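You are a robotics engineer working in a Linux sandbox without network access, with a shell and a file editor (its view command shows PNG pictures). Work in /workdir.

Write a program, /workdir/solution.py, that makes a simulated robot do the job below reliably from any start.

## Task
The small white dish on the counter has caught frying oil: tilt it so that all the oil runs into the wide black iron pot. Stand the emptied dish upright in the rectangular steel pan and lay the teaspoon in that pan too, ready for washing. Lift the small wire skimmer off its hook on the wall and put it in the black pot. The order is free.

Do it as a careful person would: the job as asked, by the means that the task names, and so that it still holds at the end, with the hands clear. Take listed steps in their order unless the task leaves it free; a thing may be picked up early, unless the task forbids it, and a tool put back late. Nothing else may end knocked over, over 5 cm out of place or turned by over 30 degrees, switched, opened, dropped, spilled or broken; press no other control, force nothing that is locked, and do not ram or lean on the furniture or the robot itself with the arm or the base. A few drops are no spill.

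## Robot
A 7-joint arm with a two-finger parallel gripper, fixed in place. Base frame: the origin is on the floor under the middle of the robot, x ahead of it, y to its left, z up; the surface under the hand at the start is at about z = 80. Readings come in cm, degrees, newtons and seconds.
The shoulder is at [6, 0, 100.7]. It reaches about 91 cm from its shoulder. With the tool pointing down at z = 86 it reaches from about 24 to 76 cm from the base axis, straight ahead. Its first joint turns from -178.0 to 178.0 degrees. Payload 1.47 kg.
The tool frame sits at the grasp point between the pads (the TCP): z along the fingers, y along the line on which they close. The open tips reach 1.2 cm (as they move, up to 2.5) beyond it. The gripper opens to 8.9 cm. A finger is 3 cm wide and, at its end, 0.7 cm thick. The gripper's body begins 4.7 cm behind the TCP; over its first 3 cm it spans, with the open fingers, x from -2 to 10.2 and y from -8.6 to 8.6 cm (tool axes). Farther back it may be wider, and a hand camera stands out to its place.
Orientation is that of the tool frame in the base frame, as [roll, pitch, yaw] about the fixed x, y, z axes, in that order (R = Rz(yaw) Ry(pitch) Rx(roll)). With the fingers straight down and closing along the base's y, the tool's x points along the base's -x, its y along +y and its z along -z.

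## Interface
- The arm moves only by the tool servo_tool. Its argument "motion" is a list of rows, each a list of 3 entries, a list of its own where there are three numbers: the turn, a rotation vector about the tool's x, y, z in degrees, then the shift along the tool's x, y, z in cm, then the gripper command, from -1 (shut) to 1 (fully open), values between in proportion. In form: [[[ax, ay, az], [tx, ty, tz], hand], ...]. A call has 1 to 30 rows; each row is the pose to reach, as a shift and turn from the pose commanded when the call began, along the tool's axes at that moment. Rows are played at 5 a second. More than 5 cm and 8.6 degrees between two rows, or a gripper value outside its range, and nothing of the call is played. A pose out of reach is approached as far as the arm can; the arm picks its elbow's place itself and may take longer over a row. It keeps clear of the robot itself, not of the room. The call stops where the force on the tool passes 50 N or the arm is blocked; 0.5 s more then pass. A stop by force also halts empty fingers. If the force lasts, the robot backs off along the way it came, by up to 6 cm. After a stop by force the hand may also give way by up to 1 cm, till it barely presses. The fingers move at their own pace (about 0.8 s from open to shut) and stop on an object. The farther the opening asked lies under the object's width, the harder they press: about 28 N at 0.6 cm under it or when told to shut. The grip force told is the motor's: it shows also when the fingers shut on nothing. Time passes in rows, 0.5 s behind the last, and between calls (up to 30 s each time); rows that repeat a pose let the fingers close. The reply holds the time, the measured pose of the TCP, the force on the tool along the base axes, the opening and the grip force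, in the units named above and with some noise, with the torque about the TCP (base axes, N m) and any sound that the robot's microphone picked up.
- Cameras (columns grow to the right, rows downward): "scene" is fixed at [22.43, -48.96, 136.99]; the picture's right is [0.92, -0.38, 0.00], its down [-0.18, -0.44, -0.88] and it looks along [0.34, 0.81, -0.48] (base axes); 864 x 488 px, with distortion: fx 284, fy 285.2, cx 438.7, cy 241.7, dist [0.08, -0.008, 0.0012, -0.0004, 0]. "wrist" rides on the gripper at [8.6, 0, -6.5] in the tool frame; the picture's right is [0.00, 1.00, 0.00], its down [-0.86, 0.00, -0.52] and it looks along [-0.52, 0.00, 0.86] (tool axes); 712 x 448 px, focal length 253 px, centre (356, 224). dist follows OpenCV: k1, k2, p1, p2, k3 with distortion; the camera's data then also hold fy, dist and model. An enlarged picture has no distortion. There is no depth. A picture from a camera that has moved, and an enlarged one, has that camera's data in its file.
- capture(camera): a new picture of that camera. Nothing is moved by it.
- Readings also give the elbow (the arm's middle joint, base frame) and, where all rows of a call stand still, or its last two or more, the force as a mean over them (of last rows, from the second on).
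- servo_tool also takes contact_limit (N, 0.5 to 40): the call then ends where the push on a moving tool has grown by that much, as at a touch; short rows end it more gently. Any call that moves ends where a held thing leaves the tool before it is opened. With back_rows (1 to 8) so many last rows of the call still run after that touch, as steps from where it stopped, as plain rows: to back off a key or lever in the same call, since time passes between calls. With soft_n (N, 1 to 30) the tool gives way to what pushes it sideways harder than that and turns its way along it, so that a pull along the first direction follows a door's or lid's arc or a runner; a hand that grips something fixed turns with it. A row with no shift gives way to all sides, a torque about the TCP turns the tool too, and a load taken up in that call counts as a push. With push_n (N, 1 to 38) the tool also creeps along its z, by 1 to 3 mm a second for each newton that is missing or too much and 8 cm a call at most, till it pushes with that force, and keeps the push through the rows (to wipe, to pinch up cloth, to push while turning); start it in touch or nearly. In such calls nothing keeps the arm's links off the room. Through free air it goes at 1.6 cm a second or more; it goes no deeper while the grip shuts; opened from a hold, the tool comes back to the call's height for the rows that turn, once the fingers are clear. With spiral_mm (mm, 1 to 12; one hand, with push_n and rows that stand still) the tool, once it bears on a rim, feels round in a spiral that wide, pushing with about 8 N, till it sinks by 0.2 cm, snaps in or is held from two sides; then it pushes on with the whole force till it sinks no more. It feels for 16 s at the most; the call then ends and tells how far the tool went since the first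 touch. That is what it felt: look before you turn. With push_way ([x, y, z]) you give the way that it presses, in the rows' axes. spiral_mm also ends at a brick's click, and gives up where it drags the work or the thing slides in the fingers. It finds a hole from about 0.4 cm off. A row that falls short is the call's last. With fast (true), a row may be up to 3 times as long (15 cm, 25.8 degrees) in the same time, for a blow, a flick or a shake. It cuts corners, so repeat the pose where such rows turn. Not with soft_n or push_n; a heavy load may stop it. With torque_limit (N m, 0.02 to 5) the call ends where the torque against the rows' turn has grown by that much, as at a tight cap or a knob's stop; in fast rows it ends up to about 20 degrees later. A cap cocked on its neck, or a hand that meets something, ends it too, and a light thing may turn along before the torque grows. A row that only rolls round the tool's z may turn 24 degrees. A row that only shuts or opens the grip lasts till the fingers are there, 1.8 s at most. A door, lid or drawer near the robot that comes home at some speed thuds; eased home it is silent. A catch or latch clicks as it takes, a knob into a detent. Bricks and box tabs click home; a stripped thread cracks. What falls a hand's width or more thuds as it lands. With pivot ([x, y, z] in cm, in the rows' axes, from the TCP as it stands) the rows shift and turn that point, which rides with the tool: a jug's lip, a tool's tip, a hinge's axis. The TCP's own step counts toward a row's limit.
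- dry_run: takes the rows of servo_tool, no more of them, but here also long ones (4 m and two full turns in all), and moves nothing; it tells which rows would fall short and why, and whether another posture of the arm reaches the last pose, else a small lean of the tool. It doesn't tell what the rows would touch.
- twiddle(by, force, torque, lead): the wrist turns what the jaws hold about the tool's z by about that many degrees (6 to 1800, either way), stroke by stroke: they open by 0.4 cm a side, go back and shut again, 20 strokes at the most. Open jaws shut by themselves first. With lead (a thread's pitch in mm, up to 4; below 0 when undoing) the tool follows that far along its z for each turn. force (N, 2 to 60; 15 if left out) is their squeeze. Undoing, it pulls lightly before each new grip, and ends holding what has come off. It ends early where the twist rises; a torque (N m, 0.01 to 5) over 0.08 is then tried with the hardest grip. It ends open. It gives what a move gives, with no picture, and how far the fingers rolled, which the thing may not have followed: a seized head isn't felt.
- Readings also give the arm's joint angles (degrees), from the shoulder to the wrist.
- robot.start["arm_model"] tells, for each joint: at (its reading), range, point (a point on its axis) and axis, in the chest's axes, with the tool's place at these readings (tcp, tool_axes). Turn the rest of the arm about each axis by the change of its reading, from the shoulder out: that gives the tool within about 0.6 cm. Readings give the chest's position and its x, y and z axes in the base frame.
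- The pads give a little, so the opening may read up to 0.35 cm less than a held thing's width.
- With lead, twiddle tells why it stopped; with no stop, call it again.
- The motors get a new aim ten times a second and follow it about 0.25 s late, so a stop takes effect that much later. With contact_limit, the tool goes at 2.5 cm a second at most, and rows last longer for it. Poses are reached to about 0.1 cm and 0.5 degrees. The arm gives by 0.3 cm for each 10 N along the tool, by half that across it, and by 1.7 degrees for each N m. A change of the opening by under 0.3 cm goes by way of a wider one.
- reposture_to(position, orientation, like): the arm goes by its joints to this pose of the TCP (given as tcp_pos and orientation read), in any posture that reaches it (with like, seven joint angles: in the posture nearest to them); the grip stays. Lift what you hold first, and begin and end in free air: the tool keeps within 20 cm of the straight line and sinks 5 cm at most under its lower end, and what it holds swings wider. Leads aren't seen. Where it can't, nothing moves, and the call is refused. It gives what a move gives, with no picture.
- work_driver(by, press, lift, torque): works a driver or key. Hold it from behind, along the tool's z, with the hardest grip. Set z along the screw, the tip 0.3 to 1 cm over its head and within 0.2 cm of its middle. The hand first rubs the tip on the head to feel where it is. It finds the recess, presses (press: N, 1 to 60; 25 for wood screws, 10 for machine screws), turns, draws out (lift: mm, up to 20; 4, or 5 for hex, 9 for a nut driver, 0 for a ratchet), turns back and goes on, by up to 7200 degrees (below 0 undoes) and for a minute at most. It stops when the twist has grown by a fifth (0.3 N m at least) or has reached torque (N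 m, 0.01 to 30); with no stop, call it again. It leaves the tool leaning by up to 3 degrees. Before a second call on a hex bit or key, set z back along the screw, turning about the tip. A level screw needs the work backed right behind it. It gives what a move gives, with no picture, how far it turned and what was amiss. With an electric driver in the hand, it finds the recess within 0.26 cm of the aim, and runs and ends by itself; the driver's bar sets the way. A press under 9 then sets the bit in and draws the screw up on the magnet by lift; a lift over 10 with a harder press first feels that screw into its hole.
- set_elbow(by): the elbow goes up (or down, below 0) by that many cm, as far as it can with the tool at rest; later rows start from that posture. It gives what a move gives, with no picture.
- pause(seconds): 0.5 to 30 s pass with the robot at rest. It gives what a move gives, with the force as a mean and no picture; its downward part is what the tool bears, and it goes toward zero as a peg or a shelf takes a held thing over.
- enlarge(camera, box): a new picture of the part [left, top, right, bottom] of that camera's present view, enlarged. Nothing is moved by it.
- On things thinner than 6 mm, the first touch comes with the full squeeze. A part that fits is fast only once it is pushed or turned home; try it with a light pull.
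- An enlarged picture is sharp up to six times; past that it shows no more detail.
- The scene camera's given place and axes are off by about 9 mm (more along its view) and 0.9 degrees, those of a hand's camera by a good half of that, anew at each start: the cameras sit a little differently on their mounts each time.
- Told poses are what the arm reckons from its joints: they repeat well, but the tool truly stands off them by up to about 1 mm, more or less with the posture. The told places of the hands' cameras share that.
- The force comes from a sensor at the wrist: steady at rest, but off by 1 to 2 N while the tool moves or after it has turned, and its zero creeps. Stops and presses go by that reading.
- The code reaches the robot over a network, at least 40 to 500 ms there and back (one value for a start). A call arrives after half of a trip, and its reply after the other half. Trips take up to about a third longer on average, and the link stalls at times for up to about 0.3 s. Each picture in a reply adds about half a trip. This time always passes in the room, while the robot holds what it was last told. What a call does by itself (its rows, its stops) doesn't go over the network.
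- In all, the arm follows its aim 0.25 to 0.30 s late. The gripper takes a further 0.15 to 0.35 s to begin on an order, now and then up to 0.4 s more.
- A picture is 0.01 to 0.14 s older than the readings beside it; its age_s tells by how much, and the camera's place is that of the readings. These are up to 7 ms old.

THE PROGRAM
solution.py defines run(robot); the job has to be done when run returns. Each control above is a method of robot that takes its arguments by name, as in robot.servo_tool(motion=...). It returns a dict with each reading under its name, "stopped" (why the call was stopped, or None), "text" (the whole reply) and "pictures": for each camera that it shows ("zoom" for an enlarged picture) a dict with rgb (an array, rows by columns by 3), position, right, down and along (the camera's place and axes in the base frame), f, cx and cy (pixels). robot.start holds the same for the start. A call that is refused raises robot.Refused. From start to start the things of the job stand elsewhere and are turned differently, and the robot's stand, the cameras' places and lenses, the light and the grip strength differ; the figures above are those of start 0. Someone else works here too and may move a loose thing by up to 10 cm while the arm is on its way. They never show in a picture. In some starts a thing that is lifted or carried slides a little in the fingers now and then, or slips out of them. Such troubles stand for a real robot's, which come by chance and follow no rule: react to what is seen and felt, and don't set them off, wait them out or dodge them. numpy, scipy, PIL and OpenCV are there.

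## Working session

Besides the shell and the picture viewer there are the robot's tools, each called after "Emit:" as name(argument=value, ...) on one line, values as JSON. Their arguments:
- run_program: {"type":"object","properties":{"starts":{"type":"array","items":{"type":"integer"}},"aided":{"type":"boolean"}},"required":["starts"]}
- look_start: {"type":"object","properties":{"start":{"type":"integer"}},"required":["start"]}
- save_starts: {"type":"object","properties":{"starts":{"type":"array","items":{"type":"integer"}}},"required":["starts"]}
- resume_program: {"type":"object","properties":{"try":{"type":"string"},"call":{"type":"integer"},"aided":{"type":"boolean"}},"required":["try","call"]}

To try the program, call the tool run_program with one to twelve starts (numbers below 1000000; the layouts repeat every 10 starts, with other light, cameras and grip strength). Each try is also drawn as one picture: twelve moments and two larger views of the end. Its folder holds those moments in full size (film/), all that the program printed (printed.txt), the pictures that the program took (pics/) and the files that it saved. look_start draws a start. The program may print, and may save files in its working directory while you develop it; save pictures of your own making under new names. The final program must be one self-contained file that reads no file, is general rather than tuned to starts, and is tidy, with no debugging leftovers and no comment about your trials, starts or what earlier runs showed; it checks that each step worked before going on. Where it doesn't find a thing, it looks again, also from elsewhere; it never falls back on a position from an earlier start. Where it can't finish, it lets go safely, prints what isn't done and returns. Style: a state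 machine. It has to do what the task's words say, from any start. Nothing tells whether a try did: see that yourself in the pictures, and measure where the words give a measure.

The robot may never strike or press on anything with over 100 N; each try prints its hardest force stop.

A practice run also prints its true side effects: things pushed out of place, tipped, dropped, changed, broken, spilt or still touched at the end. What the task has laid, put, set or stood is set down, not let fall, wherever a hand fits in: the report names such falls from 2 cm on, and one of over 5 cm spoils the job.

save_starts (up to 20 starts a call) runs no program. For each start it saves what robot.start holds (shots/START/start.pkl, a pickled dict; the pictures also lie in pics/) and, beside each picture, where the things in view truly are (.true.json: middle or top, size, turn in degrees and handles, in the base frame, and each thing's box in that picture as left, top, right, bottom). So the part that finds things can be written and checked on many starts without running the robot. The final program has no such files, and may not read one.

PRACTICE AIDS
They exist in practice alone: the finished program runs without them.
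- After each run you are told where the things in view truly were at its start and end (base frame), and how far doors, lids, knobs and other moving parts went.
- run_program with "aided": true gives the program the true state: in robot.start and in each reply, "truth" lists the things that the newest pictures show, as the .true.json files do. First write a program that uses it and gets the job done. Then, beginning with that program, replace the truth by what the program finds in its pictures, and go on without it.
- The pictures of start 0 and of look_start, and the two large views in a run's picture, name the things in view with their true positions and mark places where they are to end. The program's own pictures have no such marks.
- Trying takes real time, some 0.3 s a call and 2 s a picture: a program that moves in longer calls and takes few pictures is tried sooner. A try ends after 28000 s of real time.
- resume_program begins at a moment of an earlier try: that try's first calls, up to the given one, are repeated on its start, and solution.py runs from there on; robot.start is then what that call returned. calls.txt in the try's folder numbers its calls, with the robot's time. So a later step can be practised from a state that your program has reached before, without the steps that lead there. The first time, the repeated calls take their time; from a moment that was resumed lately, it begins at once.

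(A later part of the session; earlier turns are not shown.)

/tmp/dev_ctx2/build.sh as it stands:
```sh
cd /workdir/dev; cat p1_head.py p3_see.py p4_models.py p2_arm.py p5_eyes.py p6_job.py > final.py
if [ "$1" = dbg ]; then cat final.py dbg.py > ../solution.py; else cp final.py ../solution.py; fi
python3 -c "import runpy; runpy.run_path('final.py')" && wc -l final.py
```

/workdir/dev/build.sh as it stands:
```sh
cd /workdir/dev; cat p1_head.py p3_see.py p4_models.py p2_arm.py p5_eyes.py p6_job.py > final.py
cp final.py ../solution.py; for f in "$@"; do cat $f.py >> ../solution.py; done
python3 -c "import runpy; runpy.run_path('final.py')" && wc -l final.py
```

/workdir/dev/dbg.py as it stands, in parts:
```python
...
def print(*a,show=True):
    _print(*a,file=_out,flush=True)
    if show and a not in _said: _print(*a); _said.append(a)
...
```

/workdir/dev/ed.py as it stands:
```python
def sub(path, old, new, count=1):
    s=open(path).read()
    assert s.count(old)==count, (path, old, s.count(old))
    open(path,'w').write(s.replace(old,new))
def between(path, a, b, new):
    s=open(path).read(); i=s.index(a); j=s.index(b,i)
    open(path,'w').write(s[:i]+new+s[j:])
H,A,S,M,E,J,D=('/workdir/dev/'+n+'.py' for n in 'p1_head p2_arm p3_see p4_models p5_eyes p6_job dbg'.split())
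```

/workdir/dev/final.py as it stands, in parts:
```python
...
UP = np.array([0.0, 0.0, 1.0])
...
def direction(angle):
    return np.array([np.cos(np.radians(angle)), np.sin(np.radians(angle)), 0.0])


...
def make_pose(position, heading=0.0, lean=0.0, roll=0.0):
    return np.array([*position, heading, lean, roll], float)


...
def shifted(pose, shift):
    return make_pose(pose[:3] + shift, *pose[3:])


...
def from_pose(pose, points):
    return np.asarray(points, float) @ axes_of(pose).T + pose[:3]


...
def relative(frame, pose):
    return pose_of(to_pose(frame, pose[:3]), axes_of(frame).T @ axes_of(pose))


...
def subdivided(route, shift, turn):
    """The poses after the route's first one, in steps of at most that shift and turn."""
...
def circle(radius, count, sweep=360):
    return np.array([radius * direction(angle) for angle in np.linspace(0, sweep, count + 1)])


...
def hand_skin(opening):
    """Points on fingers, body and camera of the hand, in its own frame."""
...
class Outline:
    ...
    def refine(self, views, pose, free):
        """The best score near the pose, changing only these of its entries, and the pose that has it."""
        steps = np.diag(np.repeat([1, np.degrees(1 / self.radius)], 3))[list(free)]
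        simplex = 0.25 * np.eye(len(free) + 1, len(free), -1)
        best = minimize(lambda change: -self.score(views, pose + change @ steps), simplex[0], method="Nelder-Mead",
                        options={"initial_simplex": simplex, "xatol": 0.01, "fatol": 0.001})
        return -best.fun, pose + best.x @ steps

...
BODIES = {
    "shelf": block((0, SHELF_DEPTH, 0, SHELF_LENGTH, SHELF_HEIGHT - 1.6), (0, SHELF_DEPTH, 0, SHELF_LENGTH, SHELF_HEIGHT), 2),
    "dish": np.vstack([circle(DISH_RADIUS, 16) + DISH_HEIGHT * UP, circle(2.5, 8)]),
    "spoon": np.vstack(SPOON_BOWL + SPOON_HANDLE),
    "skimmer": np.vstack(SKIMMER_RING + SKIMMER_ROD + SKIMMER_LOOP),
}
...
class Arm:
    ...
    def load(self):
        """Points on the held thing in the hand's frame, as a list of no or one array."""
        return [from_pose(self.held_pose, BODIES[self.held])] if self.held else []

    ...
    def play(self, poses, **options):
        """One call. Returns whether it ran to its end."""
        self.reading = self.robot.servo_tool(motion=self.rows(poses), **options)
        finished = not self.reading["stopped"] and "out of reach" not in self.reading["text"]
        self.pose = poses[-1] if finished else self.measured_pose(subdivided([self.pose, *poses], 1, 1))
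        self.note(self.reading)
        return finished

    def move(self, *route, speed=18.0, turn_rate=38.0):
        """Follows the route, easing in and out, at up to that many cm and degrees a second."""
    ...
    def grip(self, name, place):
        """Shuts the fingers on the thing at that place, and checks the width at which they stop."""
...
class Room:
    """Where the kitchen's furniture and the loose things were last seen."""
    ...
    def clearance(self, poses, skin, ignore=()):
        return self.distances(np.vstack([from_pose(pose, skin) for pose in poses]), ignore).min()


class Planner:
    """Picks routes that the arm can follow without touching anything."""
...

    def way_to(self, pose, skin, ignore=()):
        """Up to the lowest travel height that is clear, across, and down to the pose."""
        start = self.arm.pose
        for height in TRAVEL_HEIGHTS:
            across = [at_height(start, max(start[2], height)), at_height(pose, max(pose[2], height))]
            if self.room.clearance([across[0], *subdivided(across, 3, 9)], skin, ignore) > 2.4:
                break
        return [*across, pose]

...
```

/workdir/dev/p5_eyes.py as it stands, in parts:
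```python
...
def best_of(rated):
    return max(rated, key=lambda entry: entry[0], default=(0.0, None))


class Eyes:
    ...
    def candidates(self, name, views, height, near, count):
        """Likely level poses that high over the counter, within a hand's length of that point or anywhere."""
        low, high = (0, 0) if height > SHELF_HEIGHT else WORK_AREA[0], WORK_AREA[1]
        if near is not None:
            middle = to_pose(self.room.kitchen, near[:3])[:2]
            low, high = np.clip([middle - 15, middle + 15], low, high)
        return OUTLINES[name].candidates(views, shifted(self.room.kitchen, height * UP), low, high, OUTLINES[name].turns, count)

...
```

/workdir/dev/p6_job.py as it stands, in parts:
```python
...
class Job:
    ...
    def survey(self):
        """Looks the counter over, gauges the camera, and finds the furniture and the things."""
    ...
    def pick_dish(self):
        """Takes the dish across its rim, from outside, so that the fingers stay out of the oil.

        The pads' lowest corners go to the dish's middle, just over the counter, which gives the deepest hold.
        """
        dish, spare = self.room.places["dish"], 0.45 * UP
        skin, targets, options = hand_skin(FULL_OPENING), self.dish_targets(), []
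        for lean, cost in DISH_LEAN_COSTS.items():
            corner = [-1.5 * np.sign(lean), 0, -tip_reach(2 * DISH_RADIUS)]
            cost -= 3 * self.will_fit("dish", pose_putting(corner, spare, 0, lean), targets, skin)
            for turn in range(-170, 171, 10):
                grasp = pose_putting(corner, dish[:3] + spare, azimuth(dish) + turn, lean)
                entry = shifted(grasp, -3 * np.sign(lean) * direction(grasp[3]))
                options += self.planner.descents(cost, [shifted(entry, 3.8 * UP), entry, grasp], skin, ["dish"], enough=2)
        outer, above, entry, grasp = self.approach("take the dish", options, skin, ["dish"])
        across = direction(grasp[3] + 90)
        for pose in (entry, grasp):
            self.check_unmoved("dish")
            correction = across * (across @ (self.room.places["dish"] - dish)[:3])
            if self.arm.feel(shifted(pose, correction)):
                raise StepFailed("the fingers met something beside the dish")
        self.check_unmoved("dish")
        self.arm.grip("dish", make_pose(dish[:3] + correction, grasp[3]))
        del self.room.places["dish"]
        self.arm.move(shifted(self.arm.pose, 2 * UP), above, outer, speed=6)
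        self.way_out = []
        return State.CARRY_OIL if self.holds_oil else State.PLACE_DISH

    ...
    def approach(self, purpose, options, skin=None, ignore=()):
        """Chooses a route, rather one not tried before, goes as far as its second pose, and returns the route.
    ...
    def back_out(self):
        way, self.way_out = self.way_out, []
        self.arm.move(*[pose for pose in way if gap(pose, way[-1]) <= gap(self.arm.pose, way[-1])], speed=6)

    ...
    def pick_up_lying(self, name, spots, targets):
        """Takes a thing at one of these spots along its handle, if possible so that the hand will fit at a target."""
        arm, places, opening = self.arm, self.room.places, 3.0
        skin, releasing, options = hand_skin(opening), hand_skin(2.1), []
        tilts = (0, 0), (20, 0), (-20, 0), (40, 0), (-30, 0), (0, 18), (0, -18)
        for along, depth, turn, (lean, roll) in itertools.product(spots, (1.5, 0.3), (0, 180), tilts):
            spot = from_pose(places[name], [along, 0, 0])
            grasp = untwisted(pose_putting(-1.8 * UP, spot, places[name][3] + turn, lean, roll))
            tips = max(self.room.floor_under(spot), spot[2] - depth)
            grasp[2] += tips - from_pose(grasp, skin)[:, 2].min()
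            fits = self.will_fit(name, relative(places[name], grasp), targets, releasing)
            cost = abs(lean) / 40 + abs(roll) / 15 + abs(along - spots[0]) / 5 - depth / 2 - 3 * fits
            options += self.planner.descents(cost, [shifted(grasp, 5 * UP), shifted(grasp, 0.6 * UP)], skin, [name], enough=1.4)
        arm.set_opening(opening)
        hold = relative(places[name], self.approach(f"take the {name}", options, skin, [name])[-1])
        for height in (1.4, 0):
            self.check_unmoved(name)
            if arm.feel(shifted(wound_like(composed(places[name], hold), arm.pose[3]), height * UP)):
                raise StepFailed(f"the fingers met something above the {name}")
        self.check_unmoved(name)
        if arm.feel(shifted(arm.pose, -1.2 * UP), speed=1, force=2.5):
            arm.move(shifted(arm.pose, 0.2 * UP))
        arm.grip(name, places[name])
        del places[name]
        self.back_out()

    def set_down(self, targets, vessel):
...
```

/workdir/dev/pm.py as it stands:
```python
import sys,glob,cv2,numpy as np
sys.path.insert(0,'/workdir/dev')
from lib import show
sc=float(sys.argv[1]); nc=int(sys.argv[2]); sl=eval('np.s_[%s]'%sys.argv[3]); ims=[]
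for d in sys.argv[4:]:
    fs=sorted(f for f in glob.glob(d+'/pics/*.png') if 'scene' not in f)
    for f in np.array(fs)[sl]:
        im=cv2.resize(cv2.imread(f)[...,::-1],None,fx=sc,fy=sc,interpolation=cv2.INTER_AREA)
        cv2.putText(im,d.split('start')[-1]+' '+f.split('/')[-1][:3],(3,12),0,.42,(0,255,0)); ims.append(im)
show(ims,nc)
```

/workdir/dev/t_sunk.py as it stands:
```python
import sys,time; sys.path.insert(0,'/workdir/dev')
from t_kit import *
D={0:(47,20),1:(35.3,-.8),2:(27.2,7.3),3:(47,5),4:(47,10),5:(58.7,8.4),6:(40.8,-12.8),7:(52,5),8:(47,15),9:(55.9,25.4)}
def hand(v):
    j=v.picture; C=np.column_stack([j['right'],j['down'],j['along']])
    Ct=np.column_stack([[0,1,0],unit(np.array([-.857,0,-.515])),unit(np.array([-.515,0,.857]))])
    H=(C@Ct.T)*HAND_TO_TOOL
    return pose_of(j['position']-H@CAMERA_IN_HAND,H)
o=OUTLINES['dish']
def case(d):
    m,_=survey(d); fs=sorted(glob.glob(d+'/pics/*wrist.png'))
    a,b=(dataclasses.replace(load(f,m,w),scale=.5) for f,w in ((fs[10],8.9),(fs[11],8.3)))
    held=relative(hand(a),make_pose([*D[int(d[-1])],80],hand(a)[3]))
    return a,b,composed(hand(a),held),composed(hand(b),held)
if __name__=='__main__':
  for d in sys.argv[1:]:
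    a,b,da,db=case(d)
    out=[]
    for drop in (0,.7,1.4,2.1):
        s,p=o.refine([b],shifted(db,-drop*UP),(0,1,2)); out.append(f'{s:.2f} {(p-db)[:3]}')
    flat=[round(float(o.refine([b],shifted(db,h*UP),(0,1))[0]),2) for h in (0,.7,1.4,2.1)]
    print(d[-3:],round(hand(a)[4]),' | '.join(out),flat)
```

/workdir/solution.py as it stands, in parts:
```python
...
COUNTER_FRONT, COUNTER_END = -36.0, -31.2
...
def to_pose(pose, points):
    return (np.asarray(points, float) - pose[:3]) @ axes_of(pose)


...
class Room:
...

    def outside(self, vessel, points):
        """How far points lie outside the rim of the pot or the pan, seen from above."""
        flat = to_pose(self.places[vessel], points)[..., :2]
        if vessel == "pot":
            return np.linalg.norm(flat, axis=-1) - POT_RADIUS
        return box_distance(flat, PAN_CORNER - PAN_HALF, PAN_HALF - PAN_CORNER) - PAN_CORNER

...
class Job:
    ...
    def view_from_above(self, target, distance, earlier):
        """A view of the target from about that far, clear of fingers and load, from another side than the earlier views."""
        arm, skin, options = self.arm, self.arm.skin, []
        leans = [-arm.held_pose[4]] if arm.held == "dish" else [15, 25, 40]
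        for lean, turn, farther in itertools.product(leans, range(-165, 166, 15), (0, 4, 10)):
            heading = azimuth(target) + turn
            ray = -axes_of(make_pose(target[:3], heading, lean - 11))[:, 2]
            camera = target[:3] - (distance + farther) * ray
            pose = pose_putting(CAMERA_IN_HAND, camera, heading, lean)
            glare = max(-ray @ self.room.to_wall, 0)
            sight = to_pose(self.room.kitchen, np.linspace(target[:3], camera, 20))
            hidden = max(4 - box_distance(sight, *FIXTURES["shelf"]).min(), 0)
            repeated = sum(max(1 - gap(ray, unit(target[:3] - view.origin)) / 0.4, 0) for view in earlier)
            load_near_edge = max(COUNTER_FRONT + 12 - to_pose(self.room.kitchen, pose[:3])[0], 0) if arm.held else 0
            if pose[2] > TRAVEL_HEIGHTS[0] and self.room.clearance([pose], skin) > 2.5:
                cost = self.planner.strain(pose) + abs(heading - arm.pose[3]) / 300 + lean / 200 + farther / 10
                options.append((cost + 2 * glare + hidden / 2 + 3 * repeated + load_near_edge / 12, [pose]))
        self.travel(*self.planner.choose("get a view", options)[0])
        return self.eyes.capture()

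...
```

View /tmp/m.png

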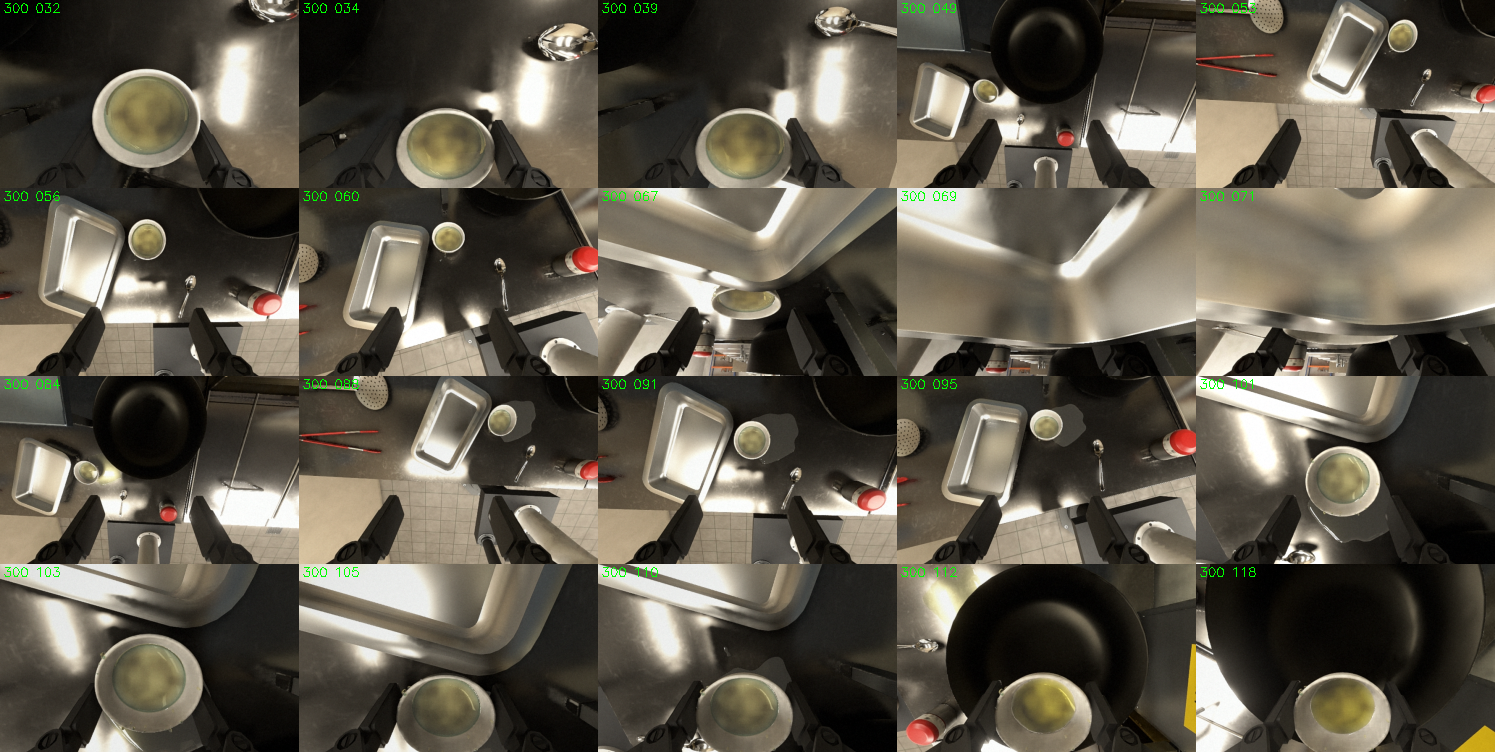

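```bash
cd /workdir/dev; python3 - <<'EOF'
from ed import *
sub(A, '''    def way_to(self, pose, skin, ignore=()):''', '''    def way_up(self):
        """From a grasp toward free air: straight up if there is room for hand and load, else the least crowded way."""
        start, skin, rated = self.arm.pose, self.arm.skin, []
        for back, aside, rise in itertools.product((0, 6, 12), [0, *circle(3, 8)[1:]], (2, 0, 3.5)):
            steps = 0.6 * UP, aside + 1.4 * UP, rise * UP, back * (0.3 * UP - self.room.to_wall), (11 - rise) * UP
            route = [shifted(start, shift) for shift in np.cumsum(steps, axis=0)]
            crowding = sum(max(1.8 - self.room.clearance([pose], skin), 0) ** 2 for pose in subdivided(route, 1.5, 9))
            rated.append((crowding + back / 100, route[:-1]))
            if not crowding:
                break
        return min(rated, key=lambda option: option[0])[1]

    def way_to(self, pose, skin, ignore=()):''')
sub(J, '''        outer, above, entry, grasp = self.approach("take the dish", options, skin, ["dish"])''', '''        entry, grasp = self.approach("take the dish", options, skin, ["dish"])[-2:]''')
sub(J, '''        self.arm.grip("dish", make_pose(dish[:3] + correction, grasp[3]))
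        del self.room.places["dish"]
        self.arm.move(shifted(self.arm.pose, 2 * UP), above, outer, speed=6)
        self.way_out = []
''', '''        self.grip_and_lift("dish", make_pose(dish[:3] + correction, grasp[3]))
''')
sub(J, '''        arm.grip(name, places[name])
        del places[name]
        self.back_out()
''', '''        self.grip_and_lift(name, places[name])

    def grip_and_lift(self, name, place):
        self.arm.grip(name, place)
        del self.room.places[name]
        self.arm.move(*self.planner.way_up(), speed=6)
        self.way_out = []
''')
EOF
cd ..; bash dev/build.sh; cat > /tmp/t10.py <<'EOF'
import sys,types; sys.path.insert(0,'/workdir/dev')
from t_sunk import *
def test(r,g,dish):
    skin=np.vstack([hand_skin(8.3),from_pose(relative(g,dish),BODIES['dish'])])
    old=[g,shifted(g,2*UP),shifted(g,3.8*UP-3*np.sign(g[4])*direction(g[3]))]
    P=Planner.__new__(Planner); P.room=r; P.arm=types.SimpleNamespace(pose=g,skin=skin)
    t=time.time(); new=P.way_up(); t=time.time()-t
    print(' old',np.array([r.clearance([p],skin) for p in subdivided(old,1,9)]),'new',np.array([r.clearance([p],skin) for p in subdivided([g,*new],1,9)]),(new[-1]-g)[:3],round(t,2))
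d='runs/026_start300'; m,_=survey(d)
r=Room(); r.kitchen=make_pose([59.1,17,80]); r.places={'pot':make_pose([60.5,2.5,80]),'pan':make_pose([41.8,39,80],-25)}
v=load(d+'/pics/060_wrist.png',m); s,dish=best_of(o.refine([v],p,(0,1)) for p in o.candidates([v],make_pose([47,22,80]),(-8,-8),(8,8),[0]))
g=hand(load(d+'/pics/071_wrist.png',m)); print(dish,g); test(r,g,dish)
for d,k,pot,pan in (('runs/026_start309',(59.1,7),(60.5,-7.5),(35.7,26.7,5)),('runs/026_start305',(64.1,2),(65.5,-12.5),(49.5,29.7,-3)),('runs/026_start300',(59.1,17),(60.5,2.5),(41.8,39,-25)),('runs/026_start303',(59.1,2),(60.5,-12.5),(37.6,24.6,-1))):
    r.kitchen=make_pose([*k,80]); r.places={'pot':make_pose([*pot,80]),'pan':make_pose([*pan[:2],80],pan[2])}
    a,b,da,db=case(d); print(d,hand(a)); test(r,hand(a),da)
EOF
python3 /tmp/t10.py
```

```text
1503 final.py
[47.32 22.55 80.    0.    0.    0.  ] [ 47.24  21.55  82.22  88.86 -20.46   0.31]
 old [ 0.65  1.27  1.55  0.87  0.16 -0.1 ] new [0.64 1.36 2.12 2.23 2.4  2.4  2.4 ] [ 0. -3.  4.] 1.01
runs/026_start309 [ 56.47  25.37  82.36 176.85 -28.11  -0.03]
 old [1.91 1.46 1.95 2.27 2.06 1.32] new [2.07 2.07 1.64 1.34 1.26 2.07 2.36 2.47 2.85 2.39 2.21 2.37 2.63 2.89 3.14 3.4 ] [-8.12  2.12  7.3 ] 1.18
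runs/026_start305 [ 58.64   7.94  82.35 -70.98  29.79   0.46]
 old [2.05 1.82 1.98 2.23 2.31 2.43] new [2.07 2.05 1.82 2.61 3.45 3.93 4.   4.27 4.69 5.24] [-6.   0.   3.8] 0.24
runs/026_start300 [ 46.89  18.94  82.22 -94.17  17.85  -0.07]
 old [2.5  2.7  2.84 2.58 2.61 1.88] new [2.1 2.7 2.7 2.7 2.7] [0. 0. 4.] 0.01
runs/026_start303 [ 47.44   4.93  82.36 -33.11  29.78   0.13]
 old [2.5  3.5  3.95 4.4  4.85 4.66] new [2.1  2.8  3.5  3.86 3.86] [0. 0. 4.] 0.01
```

Emit:
run_program(starts=[400,401,402,403,404,405,406,407,408,409,415,419])

```text
start 400: the program ran to its end; ended at 265 s after 146 calls; force stops 0; side effects: none; picture: runs/027_start400/film.png
truly, at the start (base frame, cm): dip dish middle [47.0, 20.0, 81.5], turned -90.0 degrees; iron pot middle [60.5, 2.5, 84.8], turned 0.0 degrees; steel pan middle [41.8, 39.0, 82.0], turned -25.0 degrees; teaspoon middle [31.8, 12.1, 80.7], turned -10.0 degrees; small skimmer middle [84.1, 25.0, 130.6], turned -90.0 degrees; dial middle [32.0, -6.0, 84.8], turned to 0.0 degrees (shut 0.0, open 355.0); kitchen timer middle [32.0, -6.0, 81.7], turned -90.0 degrees
truly, at the end (base frame, cm): dip dish middle [36.0, 41.6, 81.9], turned 20.0 degrees; iron pot middle [60.5, 2.5, 84.8], turned 0.0 degrees; steel pan middle [41.8, 39.0, 82.0], turned -25.0 degrees; teaspoon middle [45.0, 37.5, 81.1], turned 11.0 degrees; small skimmer middle [61.3, 2.8, 85.0], turned -76.0 degrees; dial middle [32.0, -6.0, 84.8], turned to 0.0 degrees (shut 0.0, open 355.0); kitchen timer middle [32.0, -6.0, 81.7], turned -90.0 degrees
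truly, parts that move: dial turns from 0 (shut) to 355 (open) degrees: 0 at the start, 0 to 0 on the way, 0 at the end
All steps are done.

start 401: the program ran to its end; ended at 287 s after 145 calls; force stops 0; side effects: none; picture: runs/027_start401/film.png
truly, at the start (base frame, cm): dip dish middle [35.3, -0.8, 81.5], turned 5.0 degrees; iron pot middle [62.2, -4.7, 84.8], turned 156.0 degrees; steel pan middle [51.8, 31.2, 82.0], turned 90.0 degrees; teaspoon middle [26.0, 21.9, 80.7], turned -70.0 degrees; small skimmer middle [84.1, 15.0, 130.6], turned -90.0 degrees; dial middle [32.0, -16.0, 84.8], turned to 0.0 degrees (shut 0.0, open 355.0)
truly, at the end (base frame, cm): dip dish middle [51.9, 24.7, 81.9], turned -43.0 degrees; iron pot middle [62.2, -4.7, 84.8], turned 156.0 degrees; steel pan middle [51.8, 31.2, 82.0], turned 90.0 degrees; teaspoon middle [51.9, 35.3, 81.1], turned -54.0 degrees; small skimmer middle [63.0, -4.7, 84.9], turned -90.0 degrees; dial middle [32.0, -16.0, 84.8], turned to 0.0 degrees (shut 0.0, open 355.0); kitchen timer middle [32.0, -16.0, 81.7], turned -90.0 degrees
truly, parts that move: dial turns from 0 (shut) to 355 (open) degrees: 0 at the start, 0 to 0 on the way, 0 at the end; left fryer power button slides from 0 (shut) to 4 (open) mm: -0 at the start, -0 to -0 on the way, -0 at the end
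All steps are done.

start 402: the program ran to its end; ended at 304 s after 146 calls; force stops 0; side effects: none; picture: runs/027_start402/film.png
truly, at the start (base frame, cm): dip dish middle [27.2, 7.3, 81.5], turned -126.0 degrees; iron pot middle [60.5, -2.5, 84.8], turned 0.0 degrees; steel pan middle [48.9, 37.6, 82.0], turned -13.0 degrees; teaspoon middle [28.2, 21.7, 80.7], turned 107.0 degrees; small skimmer middle [84.1, 20.0, 130.6], turned -90.0 degrees; dial middle [32.0, -11.0, 84.8], turned to 0.0 degrees (shut 0.0, open 355.0); kitchen timer middle [32.0, -11.0, 81.7], turned -90.0 degrees
truly, at the end (base frame, cm): dip dish middle [42.9, 39.0, 81.9], turned -75.0 degrees; iron pot middle [60.5, -2.5, 84.8], turned 0.0 degrees; steel pan middle [48.9, 37.6, 82.0], turned -13.0 degrees; teaspoon middle [52.4, 36.9, 81.1], turned 132.0 degrees; small skimmer middle [61.2, -2.6, 84.8], turned -90.0 degrees; dial middle [32.0, -11.0, 84.8], turned to 0.0 degrees (shut 0.0, open 355.0); kitchen timer middle [32.0, -11.0, 81.7], turned -90.0 degrees
truly, parts that move: dial turns from 0 (shut) to 355 (open) degrees: 0 at the start, 0 to 0 on the way, 0 at the end
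All steps are done.

start 403: the program ran to its end; ended at 1040 s after 411 calls; force stops 0; side effects: teaspoon was dropped, not set down; picture: runs/027_start403/film.png
truly, at the start (base frame, cm): dip dish middle [47.0, 5.0, 81.5], turned -90.0 degrees; iron pot middle [60.5, -12.5, 84.8], turned 0.0 degrees; steel pan middle [37.6, 24.6, 82.0], turned -1.0 degrees; teaspoon middle [28.4, -3.9, 80.7], turned 20.0 degrees; small skimmer middle [84.1, 10.0, 130.6], turned -90.0 degrees; dial middle [32.0, -21.0, 84.8], turned to 0.0 degrees (shut 0.0, open 355.0)
truly, at the end (base frame, cm): dip dish middle [44.0, 24.6, 81.9], turned 98.0 degrees; iron pot middle [60.5, -12.5, 84.8], turned 0.0 degrees; steel pan middle [37.6, 24.6, 82.0], turned -1.0 degrees; small skimmer middle [61.3, -12.6, 85.0], turned -105.0 degrees; dial middle [32.0, -21.0, 84.8], turned to 0.0 degrees (shut 0.0, open 355.0)
truly, parts that move: dial turns from 0 (shut) to 355 (open) degrees: 0 at the start, 0 to 0 on the way, 0 at the end; left fryer power button slides from 0 (shut) to 4 (open) mm: -0 at the start, -0 to -0 on the way, -0 at the end
PLACE_SPOON: the spoon has slipped
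FIND: the spoon is nowhere to be seen
FIND: the spoon is nowhere to be seen
FIND: the spoon is nowhere to be seen
FIND: the spoon is nowhere to be seen
PICK_SPOON: there is no clear way to take the spoon
FIND: the spoon is nowhere to be seen
FIND: the spoon is nowhere to be seen
Not done: the spoon has not been set down in the pan

start 404: the program ran to its end; ended at 310 s after 147 calls; force stops 0; side effects: none; picture: runs/027_start404/film.png
truly, at the start (base frame, cm): dip dish middle [47.0, 10.0, 81.5], turned -90.0 degrees; iron pot middle [60.5, -7.5, 84.8], turned 0.0 degrees; steel pan middle [34.8, 30.2, 82.0], turned 39.0 degrees; teaspoon middle [30.2, 2.9, 80.7], turned -170.0 degrees; small skimmer middle [84.1, 15.0, 130.6], turned -90.0 degrees; dial middle [32.0, -16.0, 84.8], turned to 0.0 degrees (shut 0.0, open 355.0)
truly, at the end (base frame, cm): dip dish middle [30.8, 26.9, 81.9], turned -61.0 degrees; iron pot middle [60.5, -7.5, 84.8], turned 0.0 degrees; steel pan middle [34.8, 30.2, 82.0], turned 39.0 degrees; teaspoon middle [37.6, 32.7, 81.1], turned 3.0 degrees; small skimmer middle [61.2, -7.5, 84.8], turned -90.0 degrees; dial middle [32.0, -16.0, 84.8], turned to 0.0 degrees (shut 0.0, open 355.0); kitchen timer middle [32.0, -16.0, 81.7], turned -90.0 degrees
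truly, parts that move: dial turns from 0 (shut) to 355 (open) degrees: 0 at the start, 0 to 0 on the way, 0 at the end; left fryer power button slides from 0 (shut) to 4 (open) mm: -0 at the start, -0 to -0 on the way, -0 at the end
All steps are done.

start 405: the program ran to its end; ended at 322 s after 146 calls; force stops 0; side effects: none; picture: runs/027_start405/film.png
truly, at the start (base frame, cm): dip dish middle [58.7, 8.4, 81.5], turned 104.0 degrees; iron pot middle [65.5, -12.5, 84.8], turned 0.0 degrees; steel pan middle [49.5, 29.7, 82.0], turned -3.0 degrees; teaspoon middle [33.6, -7.7, 80.7], turned 79.0 degrees; small skimmer middle [89.1, 10.0, 130.6], turned -90.0 degrees
truly, at the end (base frame, cm): dip dish middle [43.2, 29.9, 81.9], turned 145.0 degrees; iron pot middle [65.5, -12.5, 84.8], turned 0.0 degrees; steel pan middle [49.5, 29.7, 82.0], turned -2.0 degrees; teaspoon middle [52.6, 29.6, 81.1], turned 32.0 degrees; small skimmer middle [66.2, -12.7, 84.9], turned -104.0 degrees; dial middle [37.0, -21.0, 84.8], turned to 0.0 degrees (shut 0.0, open 355.0)
truly, parts that move: dial turns from 0 (shut) to 355 (open) degrees: 0 at the start, 0 to 0 on the way, 0 at the end; left fryer power button slides from 0 (shut) to 4 (open) mm: -0 at the start, -0 to -0 on the way, -0 at the end; left fryer thermostat turns from 0 (shut) to 270 (open) degrees: 0 at the start, 0 to 0 on the way, 0 at the end
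All steps are done.

start 406: the program ran to its end; ended at 378 s after 172 calls; force stops 0; side effects: none; picture: runs/027_start406/film.png
truly, at the start (base frame, cm): dip dish middle [40.8, -12.8, 81.5], turned 8.0 degrees; iron pot middle [41.0, -44.5, 84.8], turned -45.0 degrees; steel pan middle [51.9, 3.5, 82.0], turned 145.0 degrees; teaspoon middle [29.5, -19.7, 80.7], turned 176.0 degrees; small skimmer middle [73.6, -45.4, 130.6], turned -135.0 degrees
truly, at the end (base frame, cm): dip dish middle [46.7, 7.4, 81.9], turned 7.0 degrees; iron pot middle [41.0, -44.5, 84.8], turned -45.0 degrees; steel pan middle [51.9, 3.5, 82.0], turned 145.0 degrees; teaspoon middle [55.3, 1.3, 81.1], turned 108.0 degrees; small skimmer middle [41.9, -45.1, 85.0], turned -134.0 degrees; dial middle [14.8, -30.4, 84.8], turned to 0.0 degrees (shut 0.0, open 355.0); kitchen timer middle [14.8, -30.4, 81.7], turned -135.0 degrees
truly, parts that move: dial turns from 0 (shut) to 355 (open) degrees: 0 at the start, 0 to 0 on the way, 0 at the end
PICK_SPOON: the spoon is not where it was
All steps are done.

start 407: the program ran to its end; ended at 334 s after 192 calls; force stops 0; side effects: something was spilt; picture: runs/027_start407/film.png
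truly, at the start (base frame, cm): dip dish middle [52.0, 5.0, 81.5], turned -90.0 degrees; iron pot middle [65.5, -12.5, 84.8], turned 0.0 degrees; steel pan middle [46.7, 23.9, 82.0], turned 0.0 degrees; teaspoon middle [34.2, -1.8, 80.7], turned 179.0 degrees; small skimmer middle [89.1, 10.0, 130.6], turned -90.0 degrees; dial middle [37.0, -21.0, 84.8], turned to 0.0 degrees (shut 0.0, open 355.0)
truly, at the end (base frame, cm): dip dish middle [40.1, 23.7, 81.9], turned 8.0 degrees; iron pot middle [58.8, -14.3, 84.8], turned 1.0 degrees; steel pan middle [46.7, 23.9, 82.0], turned 0.0 degrees; teaspoon middle [50.0, 24.3, 81.1], turned -30.0 degrees; small skimmer middle [59.7, -14.3, 84.9], turned -89.0 degrees; dial middle [37.0, -21.0, 84.8], turned to 0.0 degrees (shut 0.0, open 355.0)
truly, parts that move: dial turns from 0 (shut) to 355 (open) degrees: 0 at the start, 0 to 0 on the way, 0 at the end; left fryer power button slides from 0 (shut) to 4 (open) mm: -0 at the start, -0 to -0 on the way, -0 at the end; left fryer thermostat turns from 0 (shut) to 270 (open) degrees: 0 at the start, 0 to 0 on the way, 0 at the end
CARRY_OIL: the dish has slipped
All steps are done.
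The dish slipped while it held oil, so some of the oil may have been spilt.

start 408: the program ran to its end; ended at 282 s after 149 calls; force stops 0; side effects: none; picture: runs/027_start408/film.png
truly, at the start (base frame, cm): dip dish middle [47.0, 15.0, 81.5], turned -90.0 degrees; iron pot middle [60.5, -2.5, 84.8], turned 0.0 degrees; steel pan middle [35.0, 32.1, 82.0], turned -171.0 degrees; teaspoon middle [31.6, 9.8, 80.7], turned -147.0 degrees; small skimmer middle [84.1, 20.0, 130.6], turned -90.0 degrees; dial middle [32.0, -11.0, 84.8], turned to 0.0 degrees (shut 0.0, open 355.0)
truly, at the end (base frame, cm): dip dish middle [41.4, 33.0, 81.9], turned 83.0 degrees; iron pot middle [60.5, -2.5, 84.8], turned 0.0 degrees; steel pan middle [35.0, 32.1, 82.0], turned -171.0 degrees; teaspoon middle [32.3, 31.8, 81.1], turned -135.0 degrees; small skimmer middle [61.5, -2.4, 85.0], turned -90.0 degrees; dial middle [32.0, -11.0, 84.8], turned to 0.0 degrees (shut 0.0, open 355.0); kitchen timer middle [32.0, -11.0, 81.7], turned -90.0 degrees
truly, parts that move: dial turns from 0 (shut) to 355 (open) degrees: 0 at the start, 0 to 0 on the way, 0 at the end
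All steps are done.

start 409: the program ran to its end; ended at 265 s after 146 calls; force stops 0; side effects: none; picture: runs/027_start409/film.png
truly, at the start (base frame, cm): dip dish middle [55.9, 25.4, 81.5], turned -2.0 degrees; iron pot middle [60.5, -7.5, 84.8], turned 0.0 degrees; steel pan middle [35.7, 26.7, 82.0], turned 5.0 degrees; teaspoon middle [36.5, 8.2, 80.7], turned 60.0 degrees; small skimmer middle [84.1, 15.0, 130.6], turned -90.0 degrees; dial middle [32.0, -16.0, 84.8], turned to 0.0 degrees (shut 0.0, open 355.0)
truly, at the end (base frame, cm): dip dish middle [42.3, 27.5, 81.9], turned -140.0 degrees; iron pot middle [60.5, -7.5, 84.8], turned 0.0 degrees; steel pan middle [35.7, 26.7, 82.0], turned 5.0 degrees; teaspoon middle [32.8, 26.0, 81.1], turned 155.0 degrees; small skimmer middle [61.1, -7.5, 84.7], turned -90.0 degrees; dial middle [32.0, -16.0, 84.8], turned to 0.0 degrees (shut 0.0, open 355.0); kitchen timer middle [32.0, -16.0, 81.7], turned -90.0 degrees
truly, parts that move: dial turns from 0 (shut) to 355 (open) degrees: 0 at the start, 0 to 0 on the way, 0 at the end
All steps are done.

start 415: the program ran to its end; ended at 307 s after 146 calls; force stops 0; side effects: none; picture: runs/027_start415/film.png
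truly, at the start (base frame, cm): dip dish middle [58.7, 8.4, 81.5], turned 104.0 degrees; iron pot middle [65.5, -12.5, 84.8], turned 0.0 degrees; steel pan middle [49.5, 29.7, 82.0], turned -3.0 degrees; teaspoon middle [33.6, -7.7, 80.7], turned 79.0 degrees; small skimmer middle [89.1, 10.0, 130.6], turned -90.0 degrees
truly, at the end (base frame, cm): dip dish middle [43.2, 30.1, 81.9], turned 140.0 degrees; iron pot middle [65.5, -12.5, 84.8], turned 0.0 degrees; steel pan middle [49.5, 29.7, 82.0], turned -2.0 degrees; teaspoon middle [52.6, 29.7, 81.1], turned 34.0 degrees; small skimmer middle [66.4, -12.6, 85.1], turned -105.0 degrees; dial middle [37.0, -21.0, 84.8], turned to 0.0 degrees (shut 0.0, open 355.0)
truly, parts that move: dial turns from 0 (shut) to 355 (open) degrees: 0 at the start, 0 to 0 on the way, 0 at the end; left fryer power button slides from 0 (shut) to 4 (open) mm: -0 at the start, -0 to -0 on the way, -0 at the end; left fryer thermostat turns from 0 (shut) to 270 (open) degrees: 0 at the start, 0 to 0 on the way, 0 at the end
All steps are done.

start 419: the program ran to its end; ended at 389 s after 195 calls; force stops 0; side effects: none; picture: runs/027_start419/film.png
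truly, at the start (base frame, cm): dip dish middle [55.9, 25.4, 81.5], turned -2.0 degrees; iron pot middle [60.5, -7.5, 84.8], turned 0.0 degrees; steel pan middle [35.7, 26.7, 82.0], turned 5.0 degrees; teaspoon middle [36.5, 8.2, 80.7], turned 60.0 degrees; small skimmer middle [84.1, 15.0, 130.6], turned -90.0 degrees; dial middle [32.0, -16.0, 84.8], turned to 0.0 degrees (shut 0.0, open 355.0)
truly, at the end (base frame, cm): dip dish middle [42.2, 27.4, 81.9], turned -139.0 degrees; iron pot middle [60.5, -7.5, 84.8], turned 0.0 degrees; steel pan middle [35.7, 26.7, 82.0], turned 5.0 degrees; teaspoon middle [32.2, 25.6, 81.1], turned 168.0 degrees; small skimmer middle [61.2, -7.5, 84.8], turned -90.0 degrees; dial middle [32.0, -16.0, 84.8], turned to 0.0 degrees (shut 0.0, open 355.0); kitchen timer middle [32.0, -16.0, 81.7], turned -90.0 degrees
truly, parts that move: dial turns from 0 (shut) to 355 (open) degrees: 0 at the start, 0 to 0 on the way, 0 at the end
PICK_SPOON: the spoon is not where it was
PICK_SPOON: the spoon is not where it was
All steps are done.
```

```bash
cd /workdir; sed -n 74,92p runs/027_start403/calls.txt | sed 's/ s / /; s/servo_tool/sv/' | tr '\n' ';'; echo; sed -n 26,42p runs/027_start407/calls.txt | sed 's/ s / /; s/servo_tool/sv/' | tr '\n' ';'; python3 dev/pm.py 0.5 4 '20:32' runs/027_start403
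```

```text
74 166.4 sv;75 166.7 capture;76 168.5 sv;77 170.1 sv;78 171.4 sv;79 173.6 sv;80 174.2 dry_run;81 176.7 sv;82 178.0 sv;83 181.0 sv;84 182.0 reposture_to;85 183.8 sv;86 184.3 dry_run;87 187.0 sv;88 187.2 capture;89 188.3 dry_run;90 192.1 sv;91 192.4 capture;92 193.1 dry_run;
26 55.8 sv;27 55.9 capture;28 57.9 sv;29 59.9 sv;30 60.3 dry_run;31 60.3 capture;32 62.6 sv;33 64.0 sv;34 67.2 sv;35 68.2 reposture_to;36 70.0 sv;37 70.4 dry_run;38 73.2 sv;39 73.3 capture;40 74.2 dry_run;41 76.6 sv;42 76.7 capture;
```

View /tmp/m.png

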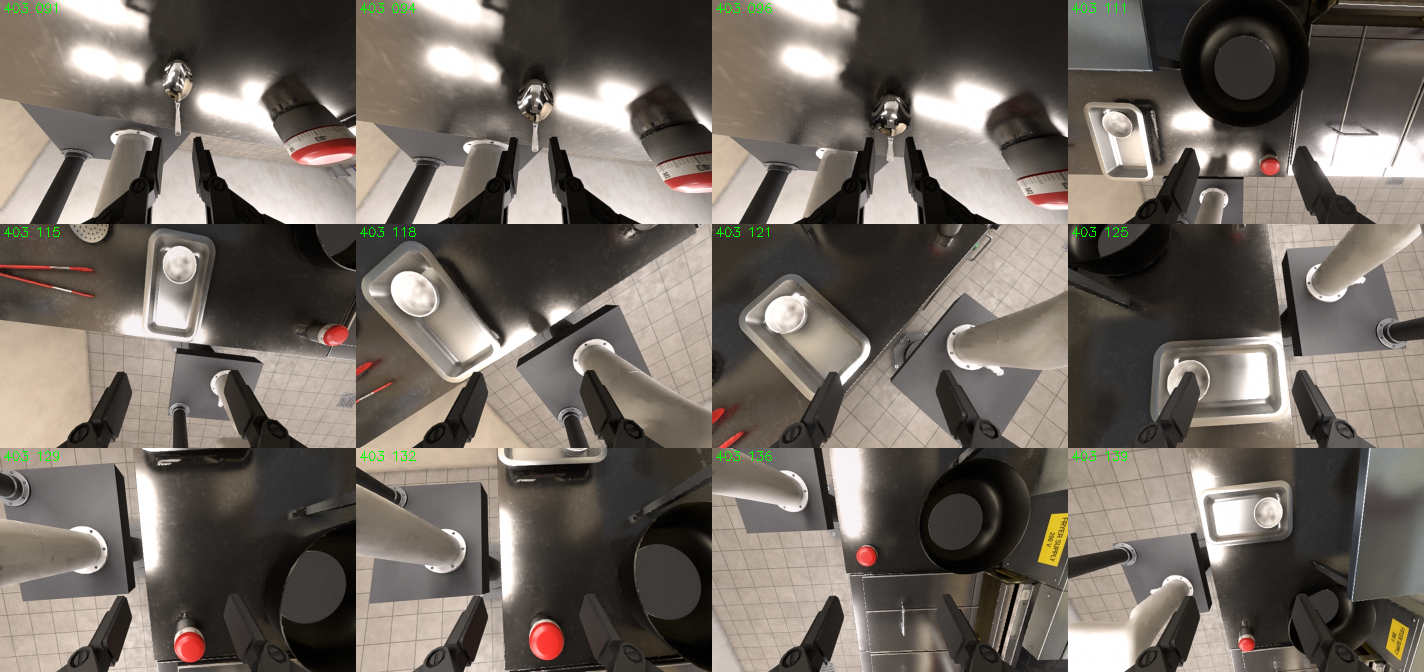

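```bash
cd /workdir/dev; python3 - <<'EOF'
from ed import *
between(A, '''    def way_up(self):''', '''    def way_to(self''', '''    def way_up(self):
        """From a grasp up and away from the counter's edge or, where hand and load lack room, by the least crowded way."""
        start, skin, rated = self.arm.pose, self.arm.skin, []
        exits = self.room.near_edge(start), 0, -6, -12
        for inward, aside, rise in itertools.product(exits, [0, *circle(3, 8)[1:]], (2, 0, 3.5)):
            slope = inward * self.room.to_wall + max(0.7 * inward, -0.3 * inward) * UP
            steps = 0.6 * UP, aside + 1.4 * UP, rise * UP, slope, (11 - rise) * UP
            route = [shifted(start, shift) for shift in np.cumsum(steps, axis=0)]
            crowding = sum(max(1.8 - self.room.clearance([pose], skin), 0) ** 2 for pose in subdivided(route, 1.5, 9))
            rated.append((crowding - inward / 100, route[:-1]))
            if not crowding:
                break
        return min(rated, key=lambda option: option[0])[1]

''')
sub(A, '''    def outside(self, vessel, points):''', '''    def near_edge(self, pose):
        """How far the pose lies within the strip along the counter's front, from which a load could fall to the floor."""
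        return max(COUNTER_FRONT + 15 - to_pose(self.kitchen, pose[:3])[0], 0)

    def outside(self, vessel, points):''')
sub(J, '''            load_near_edge = max(COUNTER_FRONT + 12 - to_pose(self.room.kitchen, pose[:3])[0], 0) if arm.held else 0
''', '''            load_near_edge = self.room.near_edge(pose) if arm.held else 0
''')
EOF
cd ..; bash dev/build.sh; md5sum solution.py; awk 'length>128' solution.py; python3 /tmp/t10.py | grep old | cut -c1-220; cat > /tmp/t11.py <<'EOF'
import sys; sys.path.insert(0,'/workdir/dev')
from t_sunk import *
for d in sorted(glob.glob('runs/027_start40[0124589]')):
    fs=sorted(glob.glob(d+'/pics/*wrist.png')); print(d[-3:],*[hand(load(f))[:5].round(0) for f in fs[22:25]])
EOF
python3 /tmp/t11.py; python3 dev/pm.py 0.5 4 '10:18' runs/027_start407
```

```text
1509 final.py
22096c6ed00634edd62de3f629005d7d  solution.py
 old [ 0.65  1.27  1.55  0.87  0.16 -0.1 ] new [0.64 1.36 2.12 2.23 2.4  2.4  2.4 ] [ 0. -3.  4.] 1.0
 old [1.91 1.46 1.95 2.27 2.06 1.32] new [2.07 2.07 1.64 1.34 1.26 2.07 2.36 2.47 2.85 2.39 2.21 2.37 2.63 2.89 3.14 3.4 ] [-8.12  2.12  7.3 ] 0.89
 old [2.05 1.82 1.98 2.23 2.31 2.43] new [2.07 2.05 1.82 2.61 3.45 3.93 4.   4.27 4.69 5.24] [-6.   0.   3.8] 0.33
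 old [2.5  2.7  2.84 2.58 2.61 1.88] new [2.1 2.7 2.7 2.7 2.7] [0. 0. 4.] 0.01
 old [2.5  3.5  3.95 4.4  4.85 4.66] new [2.1  2.8  3.5  3.86 3.86] [0. 0. 4.] 0.01
400 [ 32.  12.  83. -10.  -0.] [36. 33. 99. 47. 15.] [45. 37. 90. 10. -0.]
401 [ 26.  22.  83. 111.  -0.] [53. 23. 98. 94. 15.] [ 52.  35.  90. 125.  -0.]
402 [ 28.  22.  83. 106.  -0.] [ 51.  29.  99. 101.  15.] [ 52.  37.  90. 131.  -0.]
404 [ 30.   3.  83.  10. -21.] [35. 22. 99. 92. 15.] [  37.   33.   90. -177.  -20.]
405 [34. -7. 83. 79. -0.] [48. 21. 98. 79. 15.] [53. 30. 90. 33. -0.]
408 [ 32.  10.  85.  33. -20.] [ 32.  10.  83.  33. -20.] [35. 23. 99. 93. 15.]
409 [37.  9. 83. 60.  0.] [35. 18. 99. 87. 15.] [ 33.  26.  90. 154.  -0.]
```

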